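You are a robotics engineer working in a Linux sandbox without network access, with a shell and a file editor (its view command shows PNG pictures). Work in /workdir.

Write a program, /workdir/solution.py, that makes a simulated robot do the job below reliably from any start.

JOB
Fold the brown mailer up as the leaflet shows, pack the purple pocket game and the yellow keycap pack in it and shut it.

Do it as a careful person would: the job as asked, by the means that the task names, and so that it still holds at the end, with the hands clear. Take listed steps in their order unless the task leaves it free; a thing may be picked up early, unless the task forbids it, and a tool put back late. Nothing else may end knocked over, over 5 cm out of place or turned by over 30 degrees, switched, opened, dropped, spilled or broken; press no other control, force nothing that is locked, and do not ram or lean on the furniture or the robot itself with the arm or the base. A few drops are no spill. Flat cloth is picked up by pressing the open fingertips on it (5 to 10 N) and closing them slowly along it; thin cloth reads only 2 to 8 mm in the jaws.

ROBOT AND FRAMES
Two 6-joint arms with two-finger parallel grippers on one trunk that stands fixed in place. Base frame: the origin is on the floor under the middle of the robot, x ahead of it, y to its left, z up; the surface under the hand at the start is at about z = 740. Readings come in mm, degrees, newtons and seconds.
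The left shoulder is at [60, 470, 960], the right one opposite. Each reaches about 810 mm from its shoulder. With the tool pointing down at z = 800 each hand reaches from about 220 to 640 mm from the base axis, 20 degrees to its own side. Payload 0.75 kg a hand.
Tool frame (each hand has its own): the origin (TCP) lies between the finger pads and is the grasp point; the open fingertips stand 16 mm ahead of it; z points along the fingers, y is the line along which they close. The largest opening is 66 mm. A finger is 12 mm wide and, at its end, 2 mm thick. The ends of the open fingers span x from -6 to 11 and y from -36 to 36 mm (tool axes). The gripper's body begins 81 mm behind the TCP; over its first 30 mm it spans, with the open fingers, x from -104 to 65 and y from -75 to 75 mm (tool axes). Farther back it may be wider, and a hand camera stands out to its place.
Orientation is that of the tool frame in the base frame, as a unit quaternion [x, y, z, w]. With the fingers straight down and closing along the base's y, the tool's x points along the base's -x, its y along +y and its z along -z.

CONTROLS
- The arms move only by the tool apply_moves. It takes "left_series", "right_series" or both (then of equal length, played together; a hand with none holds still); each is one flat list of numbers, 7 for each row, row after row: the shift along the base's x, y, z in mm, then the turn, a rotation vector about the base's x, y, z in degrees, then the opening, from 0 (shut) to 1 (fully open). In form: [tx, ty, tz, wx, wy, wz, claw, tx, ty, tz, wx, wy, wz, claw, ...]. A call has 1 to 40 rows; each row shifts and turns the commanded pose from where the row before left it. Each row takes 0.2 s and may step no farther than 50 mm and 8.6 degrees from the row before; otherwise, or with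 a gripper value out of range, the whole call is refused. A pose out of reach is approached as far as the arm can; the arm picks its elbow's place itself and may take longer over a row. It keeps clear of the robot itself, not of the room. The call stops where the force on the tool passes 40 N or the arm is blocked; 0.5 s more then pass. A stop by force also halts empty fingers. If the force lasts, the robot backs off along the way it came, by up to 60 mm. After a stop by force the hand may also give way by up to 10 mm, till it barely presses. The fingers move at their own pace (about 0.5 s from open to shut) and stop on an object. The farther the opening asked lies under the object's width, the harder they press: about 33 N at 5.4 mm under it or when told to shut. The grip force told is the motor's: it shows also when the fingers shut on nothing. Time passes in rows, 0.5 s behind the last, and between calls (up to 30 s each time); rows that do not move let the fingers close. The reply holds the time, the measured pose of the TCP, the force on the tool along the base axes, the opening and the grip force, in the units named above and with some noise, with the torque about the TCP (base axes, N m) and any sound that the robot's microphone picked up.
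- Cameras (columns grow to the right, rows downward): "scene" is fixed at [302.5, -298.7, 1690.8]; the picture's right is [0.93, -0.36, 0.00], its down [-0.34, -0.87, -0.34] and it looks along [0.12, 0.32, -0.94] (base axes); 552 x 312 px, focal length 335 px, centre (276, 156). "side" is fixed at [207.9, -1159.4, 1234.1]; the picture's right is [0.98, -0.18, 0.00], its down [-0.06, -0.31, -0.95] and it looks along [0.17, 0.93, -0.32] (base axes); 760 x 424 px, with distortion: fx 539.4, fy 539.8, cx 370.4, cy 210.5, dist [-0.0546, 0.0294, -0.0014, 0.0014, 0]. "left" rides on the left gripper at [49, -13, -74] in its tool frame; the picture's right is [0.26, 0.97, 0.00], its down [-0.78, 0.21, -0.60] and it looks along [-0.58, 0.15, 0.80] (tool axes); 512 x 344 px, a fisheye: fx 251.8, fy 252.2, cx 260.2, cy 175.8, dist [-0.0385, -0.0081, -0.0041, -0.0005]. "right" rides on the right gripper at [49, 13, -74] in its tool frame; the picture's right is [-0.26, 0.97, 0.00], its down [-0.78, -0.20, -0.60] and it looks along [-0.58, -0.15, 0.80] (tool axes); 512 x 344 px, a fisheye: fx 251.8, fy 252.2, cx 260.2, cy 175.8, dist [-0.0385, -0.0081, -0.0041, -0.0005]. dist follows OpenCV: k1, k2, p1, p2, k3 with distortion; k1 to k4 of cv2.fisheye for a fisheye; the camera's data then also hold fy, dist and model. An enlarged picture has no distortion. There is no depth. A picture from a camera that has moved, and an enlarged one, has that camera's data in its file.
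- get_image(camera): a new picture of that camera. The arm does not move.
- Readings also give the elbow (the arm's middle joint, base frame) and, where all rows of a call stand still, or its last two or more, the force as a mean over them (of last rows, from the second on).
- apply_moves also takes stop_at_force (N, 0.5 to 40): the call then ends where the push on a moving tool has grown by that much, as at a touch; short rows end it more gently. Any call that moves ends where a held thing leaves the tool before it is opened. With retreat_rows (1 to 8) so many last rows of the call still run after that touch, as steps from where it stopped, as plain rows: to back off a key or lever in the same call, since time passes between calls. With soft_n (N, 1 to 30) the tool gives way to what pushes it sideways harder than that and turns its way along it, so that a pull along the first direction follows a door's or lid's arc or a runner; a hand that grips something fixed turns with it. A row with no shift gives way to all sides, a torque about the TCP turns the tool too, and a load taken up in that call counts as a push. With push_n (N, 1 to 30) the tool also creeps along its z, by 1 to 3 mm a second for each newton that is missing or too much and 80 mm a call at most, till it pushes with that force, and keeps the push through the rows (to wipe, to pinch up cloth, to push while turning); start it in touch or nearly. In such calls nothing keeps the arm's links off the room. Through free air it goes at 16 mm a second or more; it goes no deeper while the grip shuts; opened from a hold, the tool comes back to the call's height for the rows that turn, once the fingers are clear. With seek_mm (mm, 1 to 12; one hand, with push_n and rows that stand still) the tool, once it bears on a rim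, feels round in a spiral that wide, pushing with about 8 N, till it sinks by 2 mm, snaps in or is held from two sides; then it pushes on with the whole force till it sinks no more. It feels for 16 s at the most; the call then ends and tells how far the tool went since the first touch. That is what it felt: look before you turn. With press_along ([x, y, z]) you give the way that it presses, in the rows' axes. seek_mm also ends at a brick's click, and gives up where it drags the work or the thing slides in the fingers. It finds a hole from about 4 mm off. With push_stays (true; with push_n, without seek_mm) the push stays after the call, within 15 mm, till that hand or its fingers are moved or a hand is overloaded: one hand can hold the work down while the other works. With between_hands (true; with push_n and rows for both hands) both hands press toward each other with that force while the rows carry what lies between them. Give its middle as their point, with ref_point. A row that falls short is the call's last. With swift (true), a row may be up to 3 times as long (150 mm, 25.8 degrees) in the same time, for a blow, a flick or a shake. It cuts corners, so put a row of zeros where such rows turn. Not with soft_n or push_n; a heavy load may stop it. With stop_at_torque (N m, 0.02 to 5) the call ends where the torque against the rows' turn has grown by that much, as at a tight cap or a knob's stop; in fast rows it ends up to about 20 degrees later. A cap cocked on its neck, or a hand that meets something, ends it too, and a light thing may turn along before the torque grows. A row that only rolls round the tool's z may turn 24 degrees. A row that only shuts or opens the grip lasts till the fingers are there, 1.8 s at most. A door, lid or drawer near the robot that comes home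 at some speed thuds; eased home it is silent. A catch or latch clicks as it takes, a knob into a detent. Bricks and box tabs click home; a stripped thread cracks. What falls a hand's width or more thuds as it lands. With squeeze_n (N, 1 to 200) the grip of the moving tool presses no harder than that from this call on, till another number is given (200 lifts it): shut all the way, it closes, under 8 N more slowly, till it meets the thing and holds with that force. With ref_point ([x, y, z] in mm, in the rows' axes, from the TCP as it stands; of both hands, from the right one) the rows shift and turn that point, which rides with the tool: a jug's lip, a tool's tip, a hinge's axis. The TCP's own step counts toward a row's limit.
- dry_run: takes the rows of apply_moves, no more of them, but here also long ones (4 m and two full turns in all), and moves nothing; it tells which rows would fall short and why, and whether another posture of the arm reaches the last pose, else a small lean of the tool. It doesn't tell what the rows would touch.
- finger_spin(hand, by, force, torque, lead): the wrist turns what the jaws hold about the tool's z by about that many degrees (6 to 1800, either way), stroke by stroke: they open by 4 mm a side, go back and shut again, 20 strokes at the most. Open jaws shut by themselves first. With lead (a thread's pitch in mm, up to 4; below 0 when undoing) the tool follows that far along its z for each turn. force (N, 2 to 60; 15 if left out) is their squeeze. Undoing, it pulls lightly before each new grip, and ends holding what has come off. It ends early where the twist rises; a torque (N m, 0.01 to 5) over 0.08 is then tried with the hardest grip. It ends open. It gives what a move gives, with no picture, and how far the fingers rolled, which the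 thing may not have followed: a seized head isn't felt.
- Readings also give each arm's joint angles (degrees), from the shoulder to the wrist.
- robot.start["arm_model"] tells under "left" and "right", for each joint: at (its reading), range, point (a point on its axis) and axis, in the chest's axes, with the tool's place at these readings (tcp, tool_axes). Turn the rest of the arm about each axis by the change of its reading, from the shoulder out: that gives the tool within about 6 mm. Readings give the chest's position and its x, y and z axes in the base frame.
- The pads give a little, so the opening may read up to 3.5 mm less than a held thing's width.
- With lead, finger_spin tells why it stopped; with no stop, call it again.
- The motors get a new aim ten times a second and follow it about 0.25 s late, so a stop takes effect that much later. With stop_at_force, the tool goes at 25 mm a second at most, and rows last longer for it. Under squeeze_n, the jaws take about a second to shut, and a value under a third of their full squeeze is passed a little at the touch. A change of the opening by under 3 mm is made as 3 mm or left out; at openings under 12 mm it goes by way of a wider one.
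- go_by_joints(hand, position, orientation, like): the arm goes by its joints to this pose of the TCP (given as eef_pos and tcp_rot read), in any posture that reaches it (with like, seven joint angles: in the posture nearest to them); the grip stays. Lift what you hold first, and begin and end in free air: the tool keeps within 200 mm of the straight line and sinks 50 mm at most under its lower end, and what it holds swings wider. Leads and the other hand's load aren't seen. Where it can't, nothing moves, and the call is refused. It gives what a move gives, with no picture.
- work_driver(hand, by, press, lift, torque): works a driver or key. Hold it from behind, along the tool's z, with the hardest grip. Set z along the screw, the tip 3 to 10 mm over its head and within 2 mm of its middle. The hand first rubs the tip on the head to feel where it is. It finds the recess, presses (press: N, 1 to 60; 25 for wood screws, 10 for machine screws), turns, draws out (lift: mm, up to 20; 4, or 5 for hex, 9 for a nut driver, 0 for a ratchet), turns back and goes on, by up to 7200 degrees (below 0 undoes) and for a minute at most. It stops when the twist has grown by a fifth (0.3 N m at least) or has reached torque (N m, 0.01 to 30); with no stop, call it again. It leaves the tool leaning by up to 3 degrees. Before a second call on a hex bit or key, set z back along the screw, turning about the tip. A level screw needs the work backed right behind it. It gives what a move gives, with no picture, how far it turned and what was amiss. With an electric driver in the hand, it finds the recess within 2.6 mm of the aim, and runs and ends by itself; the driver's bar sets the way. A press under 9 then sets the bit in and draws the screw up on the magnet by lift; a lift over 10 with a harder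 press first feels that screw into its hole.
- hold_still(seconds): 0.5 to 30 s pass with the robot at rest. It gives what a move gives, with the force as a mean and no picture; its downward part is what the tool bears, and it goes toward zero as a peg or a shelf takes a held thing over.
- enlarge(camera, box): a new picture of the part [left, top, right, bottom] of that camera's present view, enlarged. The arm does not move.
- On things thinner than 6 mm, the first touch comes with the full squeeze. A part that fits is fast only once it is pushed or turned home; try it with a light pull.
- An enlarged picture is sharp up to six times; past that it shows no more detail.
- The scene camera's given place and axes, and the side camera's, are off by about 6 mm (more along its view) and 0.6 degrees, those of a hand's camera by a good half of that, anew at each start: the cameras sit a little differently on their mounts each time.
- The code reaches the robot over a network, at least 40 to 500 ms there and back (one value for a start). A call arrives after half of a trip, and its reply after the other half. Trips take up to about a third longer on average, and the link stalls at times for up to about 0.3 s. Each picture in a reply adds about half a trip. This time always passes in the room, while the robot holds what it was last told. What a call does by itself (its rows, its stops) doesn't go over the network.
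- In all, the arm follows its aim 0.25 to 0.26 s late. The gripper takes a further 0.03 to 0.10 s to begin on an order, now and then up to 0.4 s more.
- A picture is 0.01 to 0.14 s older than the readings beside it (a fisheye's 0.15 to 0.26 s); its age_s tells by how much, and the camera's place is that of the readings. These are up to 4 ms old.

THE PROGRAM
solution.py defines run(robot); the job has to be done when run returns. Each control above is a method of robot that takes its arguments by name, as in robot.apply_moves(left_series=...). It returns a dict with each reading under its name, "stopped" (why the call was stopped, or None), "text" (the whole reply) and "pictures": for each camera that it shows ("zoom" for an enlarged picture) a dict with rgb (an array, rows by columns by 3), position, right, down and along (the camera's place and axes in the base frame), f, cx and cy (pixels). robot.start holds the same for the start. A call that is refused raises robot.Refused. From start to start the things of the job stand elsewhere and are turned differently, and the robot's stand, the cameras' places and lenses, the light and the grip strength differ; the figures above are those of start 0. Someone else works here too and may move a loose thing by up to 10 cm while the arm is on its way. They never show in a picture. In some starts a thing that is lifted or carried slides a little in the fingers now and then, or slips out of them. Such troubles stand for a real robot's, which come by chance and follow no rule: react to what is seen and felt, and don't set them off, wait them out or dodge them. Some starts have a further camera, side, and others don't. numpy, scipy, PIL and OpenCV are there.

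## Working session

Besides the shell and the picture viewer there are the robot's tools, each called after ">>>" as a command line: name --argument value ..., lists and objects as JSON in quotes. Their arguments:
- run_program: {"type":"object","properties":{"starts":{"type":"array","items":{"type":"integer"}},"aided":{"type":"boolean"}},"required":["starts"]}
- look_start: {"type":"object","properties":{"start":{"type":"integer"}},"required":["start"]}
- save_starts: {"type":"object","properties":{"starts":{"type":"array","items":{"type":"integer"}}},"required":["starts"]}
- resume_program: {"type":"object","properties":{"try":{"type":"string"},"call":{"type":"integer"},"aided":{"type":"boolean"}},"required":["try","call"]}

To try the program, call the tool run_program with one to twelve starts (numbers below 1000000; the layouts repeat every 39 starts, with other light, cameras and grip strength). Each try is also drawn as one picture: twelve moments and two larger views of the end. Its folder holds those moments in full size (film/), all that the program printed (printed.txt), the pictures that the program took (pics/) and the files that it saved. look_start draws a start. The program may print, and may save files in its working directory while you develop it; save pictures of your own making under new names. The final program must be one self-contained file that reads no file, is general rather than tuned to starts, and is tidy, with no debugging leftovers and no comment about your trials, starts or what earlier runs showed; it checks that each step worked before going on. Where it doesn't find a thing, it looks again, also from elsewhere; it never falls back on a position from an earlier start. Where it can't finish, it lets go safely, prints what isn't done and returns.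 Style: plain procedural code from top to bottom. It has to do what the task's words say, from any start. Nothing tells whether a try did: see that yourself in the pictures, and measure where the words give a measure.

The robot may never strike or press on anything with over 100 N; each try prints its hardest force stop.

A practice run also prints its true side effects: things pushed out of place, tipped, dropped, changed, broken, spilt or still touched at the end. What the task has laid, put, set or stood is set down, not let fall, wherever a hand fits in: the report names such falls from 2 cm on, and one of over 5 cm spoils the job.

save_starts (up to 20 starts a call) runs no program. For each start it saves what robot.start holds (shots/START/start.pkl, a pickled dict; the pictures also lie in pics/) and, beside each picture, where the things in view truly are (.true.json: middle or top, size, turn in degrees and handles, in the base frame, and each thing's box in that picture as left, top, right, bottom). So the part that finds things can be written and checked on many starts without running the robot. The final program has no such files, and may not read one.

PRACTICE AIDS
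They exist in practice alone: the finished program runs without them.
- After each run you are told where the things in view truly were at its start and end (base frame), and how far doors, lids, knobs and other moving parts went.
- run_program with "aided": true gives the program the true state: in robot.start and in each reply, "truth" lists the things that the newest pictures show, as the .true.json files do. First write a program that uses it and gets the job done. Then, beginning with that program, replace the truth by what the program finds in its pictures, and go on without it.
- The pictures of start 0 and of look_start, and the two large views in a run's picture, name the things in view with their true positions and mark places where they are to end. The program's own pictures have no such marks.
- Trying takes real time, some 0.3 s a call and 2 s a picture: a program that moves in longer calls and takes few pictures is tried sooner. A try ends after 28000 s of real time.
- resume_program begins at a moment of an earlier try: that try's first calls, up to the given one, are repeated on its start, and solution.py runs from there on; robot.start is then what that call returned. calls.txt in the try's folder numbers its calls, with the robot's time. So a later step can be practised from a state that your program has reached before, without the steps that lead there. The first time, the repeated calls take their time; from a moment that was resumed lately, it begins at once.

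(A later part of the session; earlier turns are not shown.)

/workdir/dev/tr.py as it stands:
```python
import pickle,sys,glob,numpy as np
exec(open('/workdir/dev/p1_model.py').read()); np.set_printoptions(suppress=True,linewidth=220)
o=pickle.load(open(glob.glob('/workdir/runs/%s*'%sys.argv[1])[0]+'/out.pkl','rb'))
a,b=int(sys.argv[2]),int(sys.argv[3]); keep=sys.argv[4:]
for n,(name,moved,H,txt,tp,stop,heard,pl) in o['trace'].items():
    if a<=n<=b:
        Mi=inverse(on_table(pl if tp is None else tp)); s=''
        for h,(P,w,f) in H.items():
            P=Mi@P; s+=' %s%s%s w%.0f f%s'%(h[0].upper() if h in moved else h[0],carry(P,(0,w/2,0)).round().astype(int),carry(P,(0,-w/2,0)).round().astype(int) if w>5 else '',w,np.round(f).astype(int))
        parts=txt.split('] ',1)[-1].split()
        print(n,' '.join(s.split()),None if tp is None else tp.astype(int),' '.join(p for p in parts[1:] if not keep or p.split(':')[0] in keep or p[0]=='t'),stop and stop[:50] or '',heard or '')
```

>>> resume_program --try "070_start20" --call 187 --aided true

```text
start 20: the program ran to its end; ended at 910 s after 189 calls; force stops 0; side effects: none; picture: runs/071_start20/film.png
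truly, at the start (base frame, mm): brown mailer middle [316.0, -14.0, 741.0], turned -88.0 degrees; purple pocket game middle [437.0, 232.0, 748.0], turned 35.0 degrees; brown mailer inside top [320.0, -14.0, 743.0], turned -88.0 degrees; yellow keycap pack middle [402.0, -379.0, 748.0], turned -41.0 degrees; brown mailer left outer wall middle [313.0, 98.0, 741.0], turned to -0.0 degrees (shut 90.0, open 0.0); brown mailer left wall top middle [312.0, 130.0, 741.0], turned to 0.0 degrees (shut 90.0, open 0.0); brown mailer left inner wall middle [311.0, 161.0, 741.0], turned to 0.0 degrees (shut 90.0, open 0.0); brown mailer left back ear middle [392.0, 91.0, 741.0], turned to 0.0 degrees (shut 90.0, open 0.0); brown mailer right inner wall middle [321.0, -189.0, 741.0], turned to 0.0 degrees (shut 90.0, open 0.0); brown mailer left front ear middle [233.0, 86.0, 741.0], turned to -0.0 degrees (shut 90.0, open 0.0); brown mailer right wall top middle [320.0, -158.0, 741.0], turned to 0.0 degrees (shut 90.0, open 0.0); brown mailer right back ear middle [399.0, -115.0, 741.0], turned to 0.0 degrees (shut 90.0, open 0.0); brown mailer back wall middle [397.0, -12.0, 741.0], turned to -0.0 degrees (shut 90.0, open 0.0); brown mailer left lid wing middle [474.0, 83.0, 741.0], turned to 0.0 degrees (shut 90.0, open 0.0); brown mailer right outer wall middle [319.0, -126.0, 741.0], turned to -0.0 degrees (shut 90.0, open 0.0); brown mailer right lid wing middle [480.0, -102.0, 741.0], turned to 0.0 degrees (shut 90.0, open 0.0)
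truly, at the end (base frame, mm): brown mailer middle [353.0, -6.0, 742.0], turned -85.0 degrees; purple pocket game middle [363.0, -7.0, 751.0], turned 95.0 degrees; brown mailer inside top [357.0, -6.0, 743.0], turned -85.0 degrees; yellow keycap pack middle [351.0, -6.0, 768.0], turned -85.0 degrees; brown mailer right lid wing middle [367.0, -97.0, 822.0], turned to -10.0 degrees (shut 90.0, open 0.0); brown mailer right wall top middle [360.0, -86.0, 798.0], turned to 95.0 degrees (shut 90.0, open 0.0); brown mailer left wall top middle [347.0, 74.0, 798.0], turned to 94.2 degrees (shut 90.0, open 0.0); brown mailer right outer wall middle [360.0, -89.0, 770.0], turned to 89.5 degrees (shut 90.0, open 0.0); brown mailer left lid wing middle [344.0, 65.0, 799.0], turned to 92.5 degrees (shut 90.0, open 0.0); brown mailer right inner wall middle [359.0, -82.0, 770.0], turned to 84.9 degrees (shut 90.0, open 0.0); brown mailer left outer wall middle [346.0, 77.0, 770.0], turned to 89.5 degrees (shut 90.0, open 0.0); brown mailer right back ear middle [389.0, -83.0, 768.0], turned to 89.5 degrees (shut 90.0, open 0.0); brown mailer left back ear middle [376.0, 76.0, 768.0], turned to 89.5 degrees (shut 90.0, open 0.0); brown mailer left inner wall middle [347.0, 70.0, 770.0], turned to 85.1 degrees (shut 90.0, open 0.0); brown mailer left front ear middle [316.0, 71.0, 769.0], turned to 89.4 degrees (shut 90.0, open 0.0); brown mailer tuck flap middle [307.0, -10.0, 813.0], turned to 102.1 degrees (shut 90.0, open 0.0)
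truly, parts that move: brown mailer left outer wall turns from 90 (shut) to 0 (open) degrees: -0 at the start, -0.2 to 90.5 on the way, 89.5 at the end; brown mailer left wall top turns from 90 (shut) to 0 (open) degrees: 0 at the start, -0.3 to 98.4 on the way, 94.2 at the end; brown mailer left inner wall turns from 90 (shut) to 0 (open) degrees: 0 at the start, 0 to 108.2 on the way, 85.1 at the end; brown mailer left back ear turns from 90 (shut) to 0 (open) degrees: 0 at the start, -33 to 157.8 on the way, 89.5 at the end; brown mailer right inner wall turns from 90 (shut) to 0 (open) degrees: 0 at the start, 0 to 109.9 on the way, 84.9 at the end; brown mailer left front ear turns from 90 (shut) to 0 (open) degrees: -0 at the start, -28.6 to 161.4 on the way, 89.4 at the end; brown mailer right wall top turns from 90 (shut) to 0 (open) degrees: 0 at the start, -0.4 to 98.9 on the way, 95 at the end; brown mailer right back ear turns from 90 (shut) to 0 (open) degrees: 0 at the start, -33 to 161.1 on the way, 89.5 at the end
  L21 [384   1  -1] h605 d[1.2 1.  0.3] t0 
  L22 [384   1  -1] h626 d[1.1 1.  0.3] t0 
roll_side l left outer @198
hook l left inner @198
  L23 [384   0  -1] h633 d[ 1.1  1.  -0. ] t0 
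   STOP 215 stopped in row 2 (left hand): the held thing left the tool; the commanded pose is now the 
   HEARD 218 click, click
  L24 [386  -1  -2] h540 d[0.6 2.1 0.8] t0 li 98/98
  L25 [385  -1  -2] h676 d[0.7 2.3 0.5] t0 FR 84/88
  L26 [385  -1  -2] h620 d[0.8 1.8 0.5] t0 FR 84/88
roll_side r right outer @233
hook r right inner @233
  L27 [385   0  -2] h597 d[ 1.   1.6 -0.1] t0 FR 84/88
   HEARD 252 click, click
  L28 [387   1  -1] h555 d[0.6 2.3 0.1] t0 FR 84/89 ri 98/98
CK 5 259 t 624.4
  pack poc True [423.4 423.9   0.2] 1.58 148 true ([424.0, 422.0, 748.0], 0.0)
  L29 [387   0  -1] h593 d[ 1.2  2.  -0.1] t0 
  pack key True [ 381.6 -423.3    0. ] 1.64 142 true ([382.0, -427.0, 748.0], 0.0)
  L30 [387  -1  -1] h552 d[1.4 1.3 0.2] t0 
CK 6 291 t 700.0
  L31 [387   0  -1] h521 d[1.1 1.7 0.2] t0 
  L32 [387   0  -1] h495 d[1.3 1.9 0.1] t0 rt 80/94 ri 98/86
fold_flap l flap @299
  L33 [387   0  -1] h520 d[1.2 1.5 0.7] t0 rt 80/95 ri 98/85 FL 65/68
fold_in l left wing @310
  L34 [370   1   9] h458 d[1.3 1.3 0.7] t0 rt 80/95 ri 98/85
fold_in l left wing @318
  L35 [371   1   9] h459 d[0.9 1.6 0.7] t0 rt 80/94 ri 98/84
  L36 [372   2   8] h577 d[1.8 3.3 0.3] t0 rt 80/94 ri 98/84
  L37 [373   4  10] h619 d[ 1.3  3.5 -0. ] t1 lt 80/95 li 98/85 rt 80/94 ri 98/84
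fold_in r right wing @336
  L38 [362   2   4] h417 d[1.5 3.7 0.3] t1 lt 80/95 li 98/85 LI 0/6 rt 80/94 ri 98/85
CK 7 344 t 836.8
  L39 [361   1   4] h435 d[ 1.   2.3 -0.2] t0 lt 80/95 li 98/85 LI 0/6 rt 80/94 ri 98/85
  L40 [361   1   4] h443 d[ 1.2  2.4 -0. ] t0 lt 80/95 li 98/85 LI 0/6 rt 80/94 ri 98/85
shut_lid r lid @354
   STOP 362 stopped in row 8 (right hand): the held thing left the tool; the commanded pose is now the
   STOP 367 stopped in row 5 (right hand): the held thing left the tool; the commanded pose is now the
  L41 [354  -4   5] h425 d[ 1.1  2.3 -0.2] t0 rw 86/-10 rt 80/95 lt 80/94 ri 98/84 li 98/85 FL 87/102
CK 8 376 t 909.4
```

```bash
cd /workdir/dev; python3 tr.py 071 213 218 lo lt li | sed 's/ r\[.*\] \[/ [/'; python3 tr.py 071 250 253 ro rt ri| sed 's/ l\[.*R/ R/'; python3 tr.py 071 299 376 lw rw L T B; python3 lk.py 071 34,38,41
```

```text
213 L[ 8 88 15][ 9 45 22] w44 f[0 0 0] [384  -3  -2] t0 lo:90 lt:98 li:43  
214 L[ 9 86 15][10 45 22] w42 f[-2 4 2] [384  -3  -2] t0 lo:90 lt:98 li:43  
215 L[ 8 87 14][10 52 19] w36 f[ 0 -2 0] [385  -4  -3] t0 lo:90 lt:98 li:50 stopped in row 2 (left hand): the held thing left  
216 L[ 9 85 15][ 9 76 15] w9 f[ 1 -2 0] R[ -2 -126 4][ -3 -66 2] w60 f[ 5 5 19] [385  -2  -2] t0 lo:89 lt:72 li:108  
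217 L[ 9 85 14][ 9 76 15] w9 f[ 3 -6 16] [385  -2  -2] t0 lo:89 lt:74 li:106  
218 L[ 9 85 13][ 9 76 14] w9 f[ 3 -5 22] [385  -2  -2] t0 lo:89 lt:80 li:99  click, click
250 R[ 10 -72 16][ 10 -82 15] w10 f[1 2 2] [386  -1  -1] t0 ro:89 rt:70 ri:109  
251 R[ 10 -72 15][ 10 -81 14] w10 f[ 1 2 16] [386  -1  -1] t0 ro:89 rt:78 ri:102  
252 R[ 10 -72 13][ 10 -82 12] w10 f[ 5 9 19] [386  -1  -1] t0 ro:89 rt:80 ri:100  click, click
253 R[ 9 -67 98][ 8 -92 95] w24 f[ 0 -1 -3] [386  -1  -1] t0 ro:89 rt:80 ri:98  
300 L[ 39 82 198][ 69 82 198] w30 f[-5 4 1] r[ -6 -65 56][-44 -65 56] w37 f[ 3 2 19] [386  -2  -2] t0 B:89 lw:1 rw:6  
301 L[ 39 81 198][ 69 82 198] w30 f[ 4 -2 0] r[ -6 -65 56][-44 -65 56] w37 f[ 3 1 20] [386  -2  -2] t0 B:89 lw:1 rw:6  
302 L[ 54 54 181] w2 f[ 4 -3 0] r[ -6 -65 57][-43 -65 56] w37 f[ 3 0 20] [386  -2  -2] t0 B:89 lw:1 rw:6  
303 L[ 35 54 149] w3 f[1 0 0] r[ -6 -65 56][-43 -65 56] w37 f[ 2 1 19] [386  -2  -2] t0 B:89 L:0 T:117 lw:1 rw:6  
304 l[ 35 54 149] w3 f[-1 0 0] r[ -6 -65 56][-43 -66 56] w37 f[ 2 2 20] [386  -2  -2] t0 B:89 L:0 T:117 lw:1 rw:6  
305 L[ 32 54 165] w2 f[ 1 -2 0] r[ -6 -65 56][-43 -66 56] w37 f[ 1 2 19] [386  -2  -2] t0 B:89 L:1 T:70 lw:1 rw:6  
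306 L[-13 129 170][ -5 129 195] w26 f[ 0 0 -1] r[ -5 -65 57][-43 -65 57] w37 f[ 2 2 18] [386  -2  -2] t0 B:89 L:1 T:68 lw:1 rw:6  
307 L[-28 269 169][-90 250 173] w66 f[ 0 -1 -1] r[ -5 -65 57][-43 -65 57] w37 f[ 2 1 19] [386  -2  -2] t0 B:89 L:1 T:68 rw:6  
311 L[ 89 110 96][ 69 112 96] w20 f[-1 0 -1] r[ -6 -66 56][-43 -66 56] w37 f[ 2 0 19] [386  -2  -2] t0 B:89 lw:1 rw:6  
312 L[ 68 48 109][ 56 48 109] w12 f[2 3 0] r[ -6 -66 56][-43 -66 56] w37 f[ 0 -1 20] [383  -1   0] t1 L:7 T:67 lw:21 rw:6  
313 l[ 68 48 110][ 56 48 110] w12 f[3 3 0] r[ -6 -66 56][-43 -66 56] w37 f[ 0 -2 20] [383  -1   0] t1 L:7 T:67 lw:21 rw:6  
314 L[105 152 136][ 71 158 136] w35 f[ 5 0 -2] r[ -3 -66 56][-40 -61 55] w38 f[ 0 1 19] [369   0   8] t0 B:91 L:3 T:67 lw:20 rw:6  
315 L[ 36 266 169][-29 258 173] w66 f[ 1 -1 -1] r[ -3 -66 56][-40 -61 55] w38 f[ 0 1 19] [369   0   8] t0 B:90 L:3 T:67 rw:6  
319 L[ 89 107 95][ 69 110 95] w20 f[ 4 -2 -2] r[ -3 -65 56][-40 -60 55] w37 f[ 0 0 19] [369  -1   8] t0 B:90 L:3 lw:20 rw:6  
320 L[ 56 48 107][ 43 48 107] w13 f[ 2 0 -1] r[ -5 -65 56][-42 -60 54] w37 f[-1 -1 19] [370  -1   8] t1 T:67 lw:159 rw:6  
321 l[ 56 48 107][ 43 48 107] w13 f[ 0 0 -1] r[ -5 -65 56][-42 -60 54] w37 f[ 0 -1 20] [370  -1   8] t1 T:67 lw:158 rw:6  
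322 L[ 58 168 138][ 23 168 138] w35 f[-1 0 0] r[ -4 -65 56][-41 -60 55] w38 f[ 0 0 19] [370  -1   8] t0 B:89 L:1 T:67 lw:92 rw:6  
323 L[ 34 267 170][-32 260 174] w66 f[-1 0 -1] r[ -4 -65 56][-41 -60 55] w38 f[-1 0 19] [370  -1   8] t0 B:89 L:1 T:67 rw:6  
327 l[ 34 267 170][-32 260 174] w66 f[ 0 0 -1] R[ -12 -139 120][ -48 -133 120] w37 f[ 1 1 -1] [370  -1   8] t0 B:89 L:1 T:67 lw:92 rw:6  
328 l[ 34 267 170][-31 259 174] w66 f[0 0 0] R[-100 -239 172][ -40 -264 167] w66 f[2 1 1] [370  -1   8] t0 T:67 lw:92 rw:6  
329 L[-47 68 82][-9 68 82] w38 f[-1 0 0] r[-100 -239 172][ -39 -264 168] w66 f[1 1 0] [370  -1   8] t0 B:89 L:1 T:67 lw:92  
333 L[-42 71 57][-5 70 57] w38 f[ 5 -6 19] r[-111 -237 172][ -52 -264 168] w66 f[ 2 -1 0] [372   1  10] t1 B:89 L:1 T:67 lw:92  
337 l[-41 71 57][-3 71 57] w38 f[ 4 -3 21] R[ 74 -108 97][ 93 -104 97] w20 f[-6 -2 0] [371   1  10] t1 B:89 L:1 lw:92 rw:6  
338 l[-43 70 57][-6 70 58] w38 f[ 1 0 22] R[ 54 -51 110][ 67 -51 110] w13 f[ 4 -4 1] [372   3  10] t2 L:9 T:67 lw:92 rw:26  
339 l[-43 71 57][-5 71 57] w38 f[ 0 1 23] r[ 54 -50 111][ 67 -51 111] w13 f[ 4 -4 1] [371   3  10] t2 L:9 T:67 lw:92 rw:26  
340 l[-41 69 57][-3 72 58] w38 f[ 0 -3 21] R[ 55 -155 135][ 89 -152 135] w34 f[-2 -1 -2] [360  -2   4] t1 B:91 L:6 T:67 lw:92 rw:26  
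341 l[-41 69 57][-3 72 58] w38 f[-1 -2 21] R[ -73 -246 172][ -11 -267 168] w66 f[ 0 0 -2] [360  -2   4] t1 B:90 L:6 T:67 lw:92  
345 L[-36 142 123][ 2 145 123] w38 f[-1 0 -1] r[ -73 -246 172][ -11 -267 168] w66 f[ 0 0 -1] [360  -1   4] t0 B:90 L:6 T:67 lw:92 rw:26  
346 L[ 28 268 170][-37 256 174] w66 f[ 1 -1 2] r[ -73 -247 172][ -11 -267 168] w66 f[0 0 0] [360  -1   4] t0 T:67 lw:92 rw:26  
347 L[-43 79 81][-9 79 81] w34 f[ 0 0 -1] r[ -74 -246 172][ -11 -267 168] w66 f[1 0 0] [360  -1   4] t0 B:90 L:6 T:67 lw:92  
351 L[-43 81 61][-9 81 61] w34 f[ 2 -4 24] r[ -74 -246 173][ -11 -267 169] w66 f[ 0 -1 -1] [360  -1   4] t0 B:90 L:6 T:67 lw:92  
355 l[-43 81 60][-9 81 60] w34 f[ 2 -1 24] R[ 26 14 199][ 71 14 191] w46 f[-6 -7 -3] [360  -1   4] t1 B:90 L:6 T:67 lw:92 rw:26  
356 l[-43 82 60][-10 82 60] w34 f[ 2 -1 24] R[ 27 15 185][ 72 15 177] w46 f[1 1 0] [360  -1   4] t1 B:90 L:6 T:67 lw:92 rw:26  
357 l[-43 81 61][-9 82 61] w34 f[ 2 -2 24] R[ -6 17 158][ 39 17 151] w46 f[3 2 0] [360  -1   4] t1 B:91 L:14 T:79 lw:92 rw:26  
358 l[-43 82 60][-9 82 61] w34 f[ 1 -3 23] R[-22 15 147][ 21 15 141] w43 f[3 3 0] [360  -1   4] t1 B:91 L:21 T:81 lw:92 rw:26  
359 l[-44 80 61][-10 81 61] w34 f[ 1 -2 22] R[-39 13 114][ 1 13 126] w42 f[2 0 2] [359  -1   3] t0 B:91 L:37 T:94 lw:92 rw:17  
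360 l[-43 80 60][-10 81 61] w34 f[ 1 -2 23] R[-38 15 87][-12 15 109] w34 f[-2 -3 2] [359  -1   3] t0 B:91 L:51 T:115 lw:92 rw:3  
361 l[-43 80 60][-10 81 61] w34 f[ 1 -1 22] R[-40 13 70][-19 13 94] w32 f[-3 -2 2] [359  -1   3] t0 L:62 T:119 lw:92 rw:-6  
362 l[-43 81 61][-9 81 61] w34 f[0 1 4] R[-43 13 66][-22 13 82] w27 f[-2 0 2] [360  -1   4] t0 L:72 T:116 lw:92 rw:-14 stopped in row 8 (right hand): the held thing left 
363 L[-43 82 60][-9 83 60] w34 f[ 1 -3 22] R[-43 14 65][-22 14 81] w27 f[-2 3 5] [360  -1   4] t0 L:72 T:116 lw:92 rw:-14  
364 L[-39 154 126][ -6 154 126] w34 f[-1 0 0] r[-43 13 65][-21 13 81] w27 f[-2 3 4] [360  -1   4] t0 B:90 L:72 T:116 lw:92 rw:-14  
365 L[ 20 269 166][-44 256 170] w66 f[ 2 -2 -4] r[-43 12 65][-21 13 82] w27 f[-2 2 3] [361  -2   3] t0 B:90 L:72 T:116 lw:92 rw:-14  
366 L[ 20 269 166][-44 256 170] w66 f[ 1 -1 2] r[-43 12 65][-21 13 82] w27 f[-1 2 3] [361  -2   3] t0 B:90 L:72 T:116 lw:92 rw:-14  
367 l[ 20 269 166][-44 256 169] w66 f[2 0 2] R[-46 13 77][-21 13 82] w25 f[0 1 7] [361  -2   3] t0 B:90 L:73 T:108 lw:92 rw:-14 stopped in row 5 (right hand): the held thing left 
368 L[ 20 269 169][-45 256 173] w66 f[-2 1 -1] R[-48 11 78][-23 12 79] w25 f[-2 -5 6] [361  -1   3] t0 B:90 L:75 T:100 lw:92 rw:-16  
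369 l[ 26 266 169][-38 253 173] w66 f[-1 0 -1] R[-47 13 81][-22 13 78] w25 f[-3 -9 17] [359   2   4] t0 B:90 L:75 T:99 lw:92 rw:-16  
370 l[ 26 266 169][-38 253 173] w66 f[0 0 0] R[-47 13 82][-22 13 79] w25 f[ 2 -1 19] [359   2   4] t0 B:90 L:76 T:99 lw:92 rw:-16  
371 l[ 27 265 169][-38 253 173] w66 f[0 0 1] r[-47 13 81][-22 13 78] w25 f[ 0 -1 21] [359   2   4] t0 B:90 L:76 T:98 lw:92 rw:-16  
372 l[ 38 272 169][-27 261 173] w66 f[1 0 0] R[-48 -9 137][-24 -9 133] w25 f[4 6 0] [353  -6   5] t0 B:90 L:66 T:102 lw:92 rw:-10  
373 l[ 38 272 169][-27 261 173] w66 f[0 0 0] R[ -70 -241 168][ -8 -263 164] w66 f[ 1 1 -1] [353  -6   5] t0 T:102 lw:92 rw:-10  
{'left wing': 87} [0, 0, 0]
{'left wing': 0} [-622, 1, -1469]
{'left wing': 25} [224, -1, 205]
{'left wing': 50} [115, -1, 207]
{'right wing': 87} [0, 0, 0]
{'right wing': 0} [-1053, -558, -2824]
{'right wing': 25} [-515, -314, -373]
{'right wing': 50} [-27, -115, -27]
{'lid': 91, 'flap': 88} [0, 0, 0]
{'lid': 0, 'flap': 70} [-5298, -131, -8145]
{'lid': 20, 'flap': 70} [-23, 330, -5329]
{'lid': 40, 'flap': 70} [0, 235, -1815]
{'lid': 55, 'flap': 70} [-340, 213, -322]
{'lid': 70, 'flap': 70} [-1113, 73, 804]
{'lid': 82, 'flap': 70} [-1203, -142, 242]
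```

View /workdir/dev/m.png

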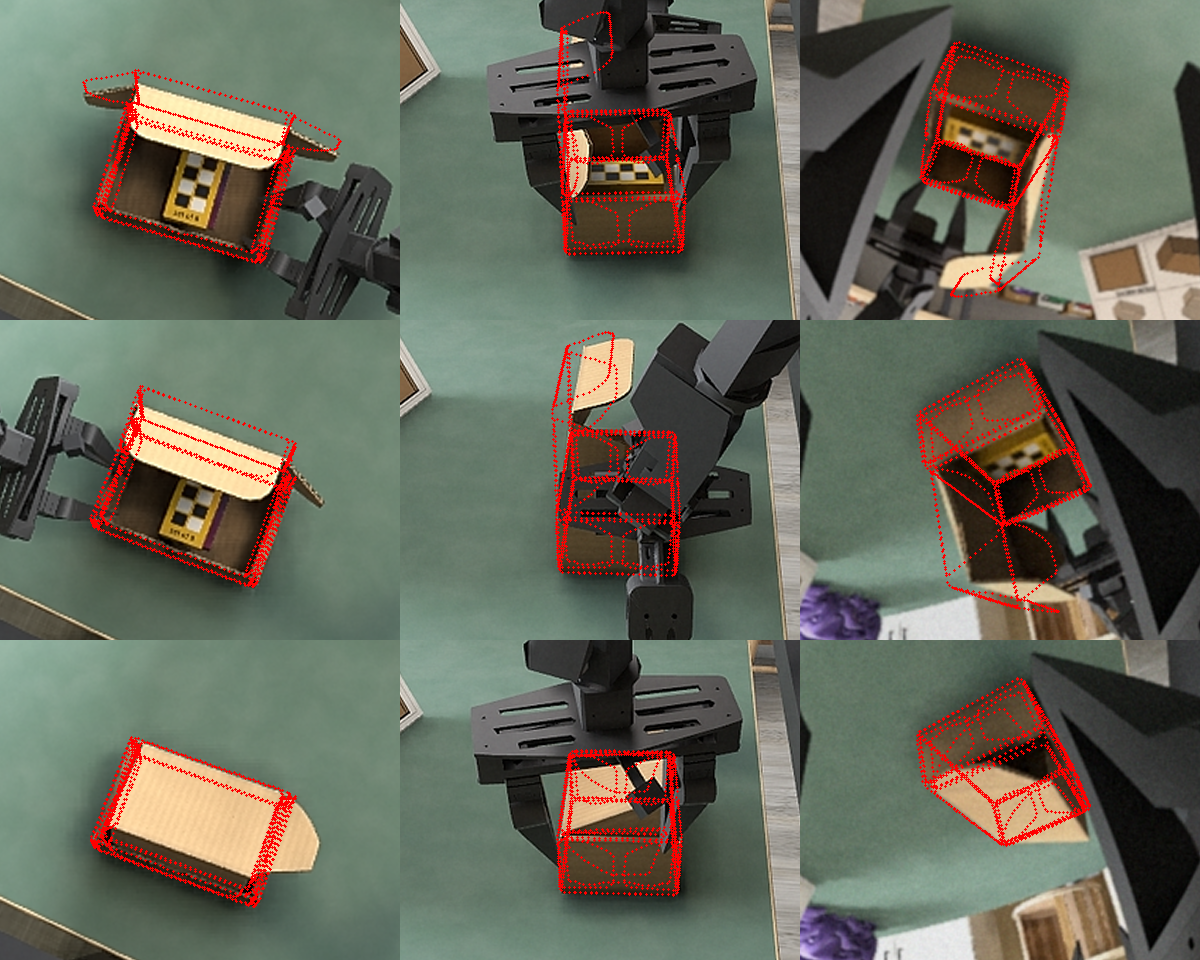

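```bash
cd /workdir/dev; ls; wc -l p*.py g.py dbg.py; cat p1_*.py p2_*.py
```

```text
D.pkl
arm1.py
arm2.py
cal1.py
cal2.py
cal3.py
cal4.py
cal5.py
cal6.py
cal7.py
cal8.py
cal9.py
calopt.py
dbg.py
dry.py
e1.py
e10.py
e11.py
e12.py
e13.py
e14.py
e15.py
e16.py
e17.py
e18.py
e19.py
e2.py
e20.py
e21.py
e22.py
e23.py
e24.py
e25.py
e26.py
e27.py
e28.py
e29.py
e3.py
e4.py
e5.py
e6.py
e7.py
e8.py
e9.py
ears.py
ed.py
f1.py
fr.pkl
g.py
geo.py
go.sh
items0.py
lib0.py
lid.py
lk.py
m.png
mk.sh
mont.py
off.py
old_p1.py
old_p2.py
old_p3.py
old_p3b.py
old_p4.py
outl.py
p1_model.py
p2_vision.py
p3_arm.py
p4_look.py
p5_moves.py
p6_folds.py
p7_job.py
plt.py
rect.png
side.py
t.py
t2.py
tab.py
tops.py
tr.py
x4_moves.py
  166 p1_model.py
  205 p2_vision.py
  260 p3_arm.py
  207 p4_look.py
  194 p5_moves.py
  286 p6_folds.py
  200 p7_job.py
   13 plt.py
   58 g.py
   38 dbg.py
 1627 total
"""Folds the brown mailer, packs the pocket game and the keycap pack in it, and shuts it."""
import re

import cv2
import numpy as np
from scipy.optimize import least_squares
from scipy.spatial.transform import Rotation as Rot

TABLE = 740.0
STAND_FRONT, STAND_TOP = 178.0, 833.0
CARD = 3.0
HANDS = ("left", "right")
SIDE = {"left": 1, "right": -1}
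OTHER = {"left": "right", "right": "left"}


class Stuck(Exception):
    """A step that could not be done."""


# ---------------------------------------------------------------- geometry (mm and degrees)

def turn(vector):
    """Rotation matrix of a rotation vector."""
    return cv2.Rodrigues(np.radians(np.asarray(vector, float)))[0]


def turn_vector(matrix):
    return np.degrees(Rot.from_matrix(matrix).as_rotvec())


def rx(angle):
    return turn((angle, 0, 0))


def ry(angle):
    return turn((0, angle, 0))


def rz(angle):
    return turn((0, 0, angle))


def frame(position=(0, 0, 0), rotation=np.eye(3)):
    pose = np.eye(4)
    pose[:3, :3] = rotation
    pose[:3, 3] = position
    return pose


def twist(six):
    return frame(six[:3], turn(six[3:]))


def hinge(point, axis, angle):
    rotation = turn(np.asarray(axis, float) * angle)
    return frame(point - rotation @ point, rotation)


def carry(pose, points):
    return np.asarray(points, float) @ pose[:3, :3].T + pose[:3, 3]


def inverse(pose):
    return frame(-pose[:3, :3].T @ pose[:3, 3], pose[:3, :3].T)


def shifted(pose, shift):
    return frame(pose[:3, 3] + np.asarray(shift, float), pose[:3, :3])


def squared_up(columns):
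    left, _, right = np.linalg.svd(np.column_stack(columns))
    return left @ right


def on_table(place):
    """Frame of a thing that lies on the table at (x, y, yaw)."""
    return frame((place[0], place[1], TABLE), rz(place[2]))


def place_of(pose):
    return np.array([pose[0, 3], pose[1, 3], np.degrees(np.arctan2(pose[1, 0], pose[0, 0]))])


def steps(*keys, count=6):
    """Values in between the given tuples of numbers."""
    return [value for a, b in zip(keys, keys[1:]) for value in np.linspace(a, b, count + 1)[1:]]


# ---------------------------------------------------------------- shapes of the things
# Mailer frame: u runs from the front wall to the lid, v to the left, z up from the table.

def both_sides(half):
    return half + [(u, -v) for u, v in half[::-1]]


def fore_and_aft(half):
    return half + [(-u, v) for u, v in half[::-1]]


def die_cut():
    """Each panel's name, parent, point on its crease, way out from the crease and outline in the flat blank."""
    panels = [
        ("base", None, (0, 0), (1, 0), both_sides([(52.5, 83.2), (-52.5, 83.2)])),
        ("front", "base", (-52.5, 0), (-1, 0),
         both_sides([(-52.5, 80), (-109.5, 80), (-109.5, 10.5), (-103.5, 8.5), (-99.5, 3)])),
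        ("back", "base", (52.5, 0), (1, 0), both_sides([(109.5, 80), (52.5, 80)])),
        ("lid", "back", (109.5, 0), (1, 0), both_sides([(211.2, 72.5), (109.5, 72.5)])),
        ("flap", "lid", (211.2, 0), (1, 0),
         both_sides([(261.7, 45), (260, 53.3), (254.3, 61.7), (247.5, 65.8), (241, 67.2), (211.2, 67.2)])),
    ]
    ear = [(107, 80), (105.6, 103.2), (91.5, 127.7), (60, 127.7), (55.3, 123.3), (55.3, 80)]
    wing = [(204.5, 72.3), (187.7, 119.5), (155.6, 119.5), (143, 112.4), (131.6, 104), (122.3, 94.8),
            (115.7, 85.3), (112, 76), (111.7, 72.3)]
    inner = [(49.4, 147.1), (46.4, 201.7), (38.3, 201.7), (35.5, 204.5), (19.5, 204.5), (16.5, 201.7)]
    for hand, s in SIDE.items():
        for name, parent, crease, outline in (
            ("front ear", "front", 80, [(-u, v) for u, v in ear]),
            ("back ear", "back", 80, ear),
            ("outer", "base", 83.2, fore_and_aft([(52.5, 83.2), (54, 89), (54, 140.3)])),
            ("top", hand + " outer", 140.3, fore_and_aft([(49.7, 140.3), (49.4, 147.1)])),
            ("inner", hand + " top", 147.1, fore_and_aft(inner)),
            ("wing", "lid", 72.3, wing),
        ):
            panels.append((hand + " " + name, parent, (0, s * crease), (0, s), [(u, s * v) for u, v in outline]))
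    return panels


def make_shape(listed, thickness, colour, spacing):
    """Hinged plates, each with points along both of its rims and the direction of the edge there."""
    panels = {}
    for name, parent, crease, outward, outline in listed:
        outline, points, tangents = np.array(outline, float), [], []
        for a, b in zip(outline, np.roll(outline, -1, 0)):
            length = np.linalg.norm(b - a)
            count = max(round(length / spacing), 1)
            for k in range(count):
                points += [(*(a + (b - a) * (k + 0.5) / count), z) for z in (0, thickness)]
                tangents += [(*((b - a) / length), 0)] * 2
        panels[name] = {"parent": parent, "crease": np.array([*crease, thickness / 2]), "outline": outline,
                        "axis": np.cross([*outward, 0], [0, 0, 1.0]), "outward": np.array([*outward, 0.0]),
                        "rim": np.array(points), "tangents": np.array(tangents),
                        "line": [name] + (panels[parent]["line"] if parent else [])}
    corners = np.vstack([panel["outline"] for panel in panels.values()])
    return {"panels": panels, "thickness": thickness, "colour": colour, "corners": corners}


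def make_pack(length, width, height, colour):
    outline = both_sides([(length / 2, width / 2), (-length / 2, width / 2)])
    return {**make_shape([("base", None, (0, 0), (1, 0), outline)], height, colour, 2.5), "width": width}


MAILER = make_shape(die_cut(), CARD, "card", 5.0)
PANELS = MAILER["panels"]
PACKS = {"pocket game": make_pack(82, 56, 17, "purple"), "keycap pack": make_pack(90, 44, 17, "yellow")}


def panel_frames(folds, panels=PANELS):
    """Where each panel lies in its thing's frame, given the creases' angles."""
    frames = {None: np.eye(4)}
    for name, panel in panels.items():
        frames[name] = frames[panel["parent"]]
        if folds.get(name):
            frames[name] = frames[name] @ hinge(panel["crease"], panel["axis"], folds[name])
    return {name: frames[name] for name in panels}


# ---------------------------------------------------------------- pictures

TABLE_GREEN = np.array([122, 145, 128], np.float32)


def camera_frame(picture):
    return frame(picture["position"], squared_up([picture["right"], picture["down"], picture["along"]]))


def pixels(picture, local):
    """Pixels of points that are given in the camera's own frame."""
    x, y, z = np.moveaxis(np.asarray(local, float), -1, 0)
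    k = picture.get("dist")
    if picture.get("model") == "fisheye":
        radius = np.hypot(x, y) + 1e-9
        angle = np.minimum(np.arctan2(radius, z), 1.45)
        t = angle ** 2
        scale = angle * (1 + t * (k[0] + t * (k[1] + t * (k[2] + t * k[3])))) / radius
        a, b = x * scale, y * scale
    else:
        a, b = x / np.maximum(z, 1.0), y / np.maximum(z, 1.0)
        if k is not None:
            t = np.minimum(a * a + b * b, 2.0)
            scale = 1 + t * (k[0] + t * (k[1] + t * k[4]))
            a, b = (a * scale + 2 * k[2] * a * b + k[3] * (t + 2 * a * a),
                    b * scale + k[2] * (t + 2 * b * b) + 2 * k[3] * a * b)
    return np.stack([a * picture["f"] + picture["cx"], b * picture.get("fy", picture["f"]) + picture["cy"]], -1)


def sample(image, spots):
    spots = np.clip(spots, -9, 9999).astype(np.float32)
    return cv2.remap(image, spots[..., 0], spots[..., 1], cv2.INTER_LINEAR)


def over_work_area(picture, camera):
    """Mask of the pixels whose rays end on the table in front of the robot."""
    height, width = picture["rgb"].shape[:2]
    a, b = np.meshgrid(np.arange(width) - picture["cx"], np.arange(height) - picture["cy"])
    radius = np.hypot(a, b) + 1e-6
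    depth = radius / np.tan(radius / picture["f"]) if picture.get("model") == "fisheye" else picture["f"] + 0 * a
    rays = np.stack([a, b, depth], -1) @ camera[:3, :3].T
    ends = camera[:2, 3] + rays[..., :2] * (camera[2, 3] - TABLE) / np.maximum(-rays[..., 2:], 1e-6)
    return (np.abs(ends - (420, 0)) < (190, 520)).all(-1)


def make_view(picture, camera):
    """A picture as maps of card, purple and yellow: 1 for that colour, -1 for the table, 0 for the grey robot."""
    raw = cv2.GaussianBlur(picture["rgb"].astype(np.float32), (0, 0), 0.8)
    area = over_work_area(picture, camera)
    colours = raw[area & (raw.sum(-1) > 150)]
    table = TABLE_GREEN
    if len(colours) > 300:
        redness = (colours[:, 0] - colours[:, 1]) / colours.sum(1)
        table = np.median(colours[redness < np.percentile(redness, 5) + 0.025], axis=0)
    red, green, blue = np.moveaxis(raw * TABLE_GREEN / table, -1, 0)
    total = red + green + blue + 30
    card = (red - green) / total / 0.057 + np.clip((raw[..., 0] - 240) / 25, 0, 1)
    purple = (blue - green) / total / 0.04
    yellow = np.minimum(2 * card + 0.9, 2 - purple)
    grey = (total < 330) & (np.abs(card) < 0.45) & (np.abs(purple) < 0.5)
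    return {"picture": picture, "camera": camera, "area": area, "card": card,
            "purple": np.minimum(purple, 3) * ~grey, "yellow": np.clip(yellow, -1.2, 2) * ~grey}


def votes(view, colour):
    """Firm votes for and against a colour; beyond the work area only those against count."""
    shade = view[colour]
    return (np.clip(2 * shade - 0.7, 0, 1) * view["area"] + np.clip(2 * shade + 0.7, -1, 0)).astype(np.float32)


def top_view(view, image, centre, half, cell, height):
    """An image laid out on a level plane: rows along x, columns along y."""
    xs, ys = np.meshgrid(*(centre[k] + np.arange(-half[k], half[k] + cell / 2, cell) for k in (0, 1)), indexing="ij")
    local = carry(inverse(view["camera"]), np.stack([xs, ys, np.full_like(xs, height)], -1))
    spots = pixels(view["picture"], local)
    spots[local[..., 2] < 0.3 * np.linalg.norm(local, axis=-1)] = -9
    return sample(image, spots)


def fill(mask, corners):
    cv2.fillPoly(mask, [np.round(np.clip(corners, -9000, 9000) * 8).astype(np.int32)], 1, shift=3)


def silhouette(view, camera, shape, frames, scale=1):
    """Mask of a thing as the camera would see it."""
    mask = np.zeros(np.array(view["card"].shape) * scale, np.uint8)
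    to_camera = inverse(camera)
    for name, panel in shape["panels"].items():
        outline = panel["outline"]
        dense = np.linspace(outline, np.roll(outline, -1, 0), 6, endpoint=False, axis=1).reshape(-1, 2)
        for z in np.linspace(0, shape["thickness"], int(shape["thickness"] / 2) + 2):
            local = carry(to_camera @ frames[name], np.column_stack([dense, np.full(len(dense), z)]))
            fill(mask, (pixels(view["picture"], local) + 0.5) * scale - 0.5)
    return mask


def placed(shape, pose, folds):
    return {name: pose @ local for name, local in panel_frames(folds, shape["panels"]).items()}


# ---------------------------------------------------------------- finding things

def search(shape, folds, views, centre, slack, yaws):
    """The (x, y, yaw) at which a thing's colour fits best, and how well: 1 for each view that shows all of it."""
    cell, level = 4.0, TABLE + shape["thickness"] / 2
    size = int(np.linalg.norm(shape["corners"], axis=1).max() / cell) + 6
    half = np.array(slack) + size * cell
    tops = [top_view(view, votes(view, shape["colour"]), centre, half, cell, level) for view in views]
    best = (None, -np.inf)
    for yaw in yaws:
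        frames, scores = placed(shape, on_table((*centre[:2], yaw)), folds), 0
        for view, top in zip(views, tops):
            eye, inside = view["camera"][:3, 3], np.zeros((2 * size + 1,) * 2, np.uint8)
            for name, panel in shape["panels"].items():
                corners = carry(frames[name], np.insert(panel["outline"], 2, shape["thickness"] / 2, axis=1))
                cast = eye + (corners - eye) * (eye[2] - level) / np.maximum(eye[2] - corners[:, 2:], 20)
                fill(inside, ((cast[:, :2] - centre[:2]) / cell + size)[:, ::-1])
            ring = cv2.dilate(inside, np.ones((11, 11), np.uint8)) - inside
            stencil = (inside / inside.sum() - ring / ring.sum()) / 2
            scores = scores + cv2.matchTemplate(top, stencil.astype(np.float32), cv2.TM_CCORR)
        spot = np.array(np.unravel_index(scores.argmax(), scores.shape))
        if scores.max() > best[1]:
            best = (np.array([*(centre[:2] - np.array(slack) + spot * cell), yaw], float), float(scores.max()))
    return best


def outline_matches(view, camera, shape, frames, reach):
    """Points of the silhouette that have an edge to the table near them: panel, point, pixels per mm, miss."""
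    picture, shade = view["picture"], view[shape["colour"]]
    mask = silhouette(view, camera, shape, frames, 2)
    names = np.concatenate([[name] * len(panel["rim"]) for name, panel in shape["panels"].items()])
    points = np.vstack([carry(frames[name], panel["rim"]) for name, panel in shape["panels"].items()])
    tangents = np.vstack([panel["tangents"] @ frames[name][:3, :3].T for name, panel in shape["panels"].items()])
    local = carry(inverse(camera), points)
    spots = pixels(picture, local)
    slopes = np.stack([pixels(picture, local + 0.1 * axis) - spots for axis in camera[:3, :3]], -1) * 10
    along = np.einsum("nij,nj->ni", slopes, tangents)
    normals = along[:, ::-1] * (1, -1) / (np.linalg.norm(along, axis=1, keepdims=True) + 1e-9)
    covered = sample(mask, (spots[:, None] + normals[:, None] * np.array([[1], [3], [-1], [-3]])) * 2 + 0.5) > 0
    outward, inward = ~covered[:, :2].any(1), ~covered[:, 2:].any(1)
    normals[inward] *= -1
    twins = spots.reshape(-1, 2, 2)[:, ::-1].reshape(-1, 2)
    keep = (outward != inward) & (local[:, 2] > 15) & (((twins - spots) * normals).sum(1) <= 0)
    keep = np.flatnonzero(keep & (spots > 3).all(1) & (spots < np.array(shade.shape[::-1]) - 4).all(1))
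    if not len(keep):
        return names[keep], points[keep], points[keep], np.zeros(0)
    offsets = np.arange(-reach - 3, reach + 3.01, 0.5)
    line = sample(shade, spots[keep, None] + normals[keep, None] * offsets[None, :, None])
    inside, outside = line[:, :-12], line[:, 12:]
    before, after = line[:, 6:-6] - (inside + outside) / 2, line[:, 7:-5] - (inside + outside) / 2
    crossing = (np.minimum(inside, -outside) > 0.44) & (before >= 0) & (after < 0)
    misses = np.where(crossing, offsets[6:-6] + 0.5 * before / np.where(crossing, before - after, 1), np.inf)
    miss = misses[np.arange(len(keep)), np.abs(misses).argmin(1)]
    keep, miss = keep[np.isfinite(miss)], miss[np.isfinite(miss)]
    return names[keep], points[keep], np.einsum("ni,nij->nj", normals[keep], slopes[keep]), miss


def motion(points, pulls, pose):
    """Pixels that matched points move per mm and degree of a twist of the frame that they ride on."""
    return np.hstack([pulls @ pose[:3, :3], np.radians(np.cross(points - pose[:3, 3], pulls) @ pose[:3, :3])])


def fit_outline(shape, views, pose, folds, doubt, loose, reaches):
    """Robust least squares of a thing's pose, its loose creases and the cameras, from the edges in all views."""
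    prior = np.concatenate([doubt, list(loose.values())] + [view["doubt"] for view in views])
    x, first = np.zeros(len(prior)), 6 + len(loose)
    for reach in reaches + (None,):
        fitted = {"pose": pose @ twist(x[:6]),
                  "folds": {**folds, **{name: folds.get(name, 0) + x[6 + k] for k, name in enumerate(loose)}},
                  "cameras": [view["camera"] @ twist(six) for view, six in zip(views, x[first:].reshape(-1, 6))]}
        if reach is None:
            break
        frames, rows, misses = placed(shape, fitted["pose"], fitted["folds"]), [], []
        for k, camera in enumerate(fitted["cameras"]):
            names, points, pulls, miss = outline_matches(views[k], camera, shape, frames, reach)
            slope = np.zeros((len(miss), len(x)))
            slope[:, :6] = motion(points, pulls, fitted["pose"])
            slope[:, first + 6 * k:first + 6 * k + 6] = -motion(points, pulls, camera)
            for column, name in enumerate(loose, 6):
                riding = np.array([name in PANELS[panel]["line"] for panel in names], bool)
                about = motion(points, pulls, frames[name] @ frame(PANELS[name]["crease"]))
                slope[:, column] = riding * (about[:, 3:] @ PANELS[name]["axis"])
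            rows.append(slope)
            misses.append(miss)
        slope, miss = np.vstack(rows), np.concatenate(misses)
        step, scale = np.zeros(len(x)), max(0.8, reach / 3)
        for _ in range(6):
            weight = 1 / (1 + ((slope @ step - miss) / scale) ** 2) ** 2 / (2 * scale) ** 2
            normal = slope.T @ (slope * weight[:, None]) + np.diag(prior ** -2.0)
            step = np.linalg.solve(normal, slope.T @ (weight * miss) - x / prior ** 2)
        x = x + step
    spread = np.linalg.inv(normal)
    return {**fitted, "spread": spread, "hits": int((np.abs(slope @ step - miss) < 1.2).sum()),
            "errors": dict(zip(loose, np.sqrt(np.diag(spread))[6:]))}


def agreement(views, pose, folds):
    """Square mm of card less square mm of table that the mailer's silhouette covers in all views."""
    total, frames = 0.0, placed(MAILER, pose, folds)
    for view in views:
        grain = np.linalg.norm(view["camera"][:3, 3] - pose[:3, 3]) / view["picture"]["f"]
        total += (silhouette(view, view["camera"], MAILER, frames) * votes(view, "card")).sum() * grain ** 2
    return total
```

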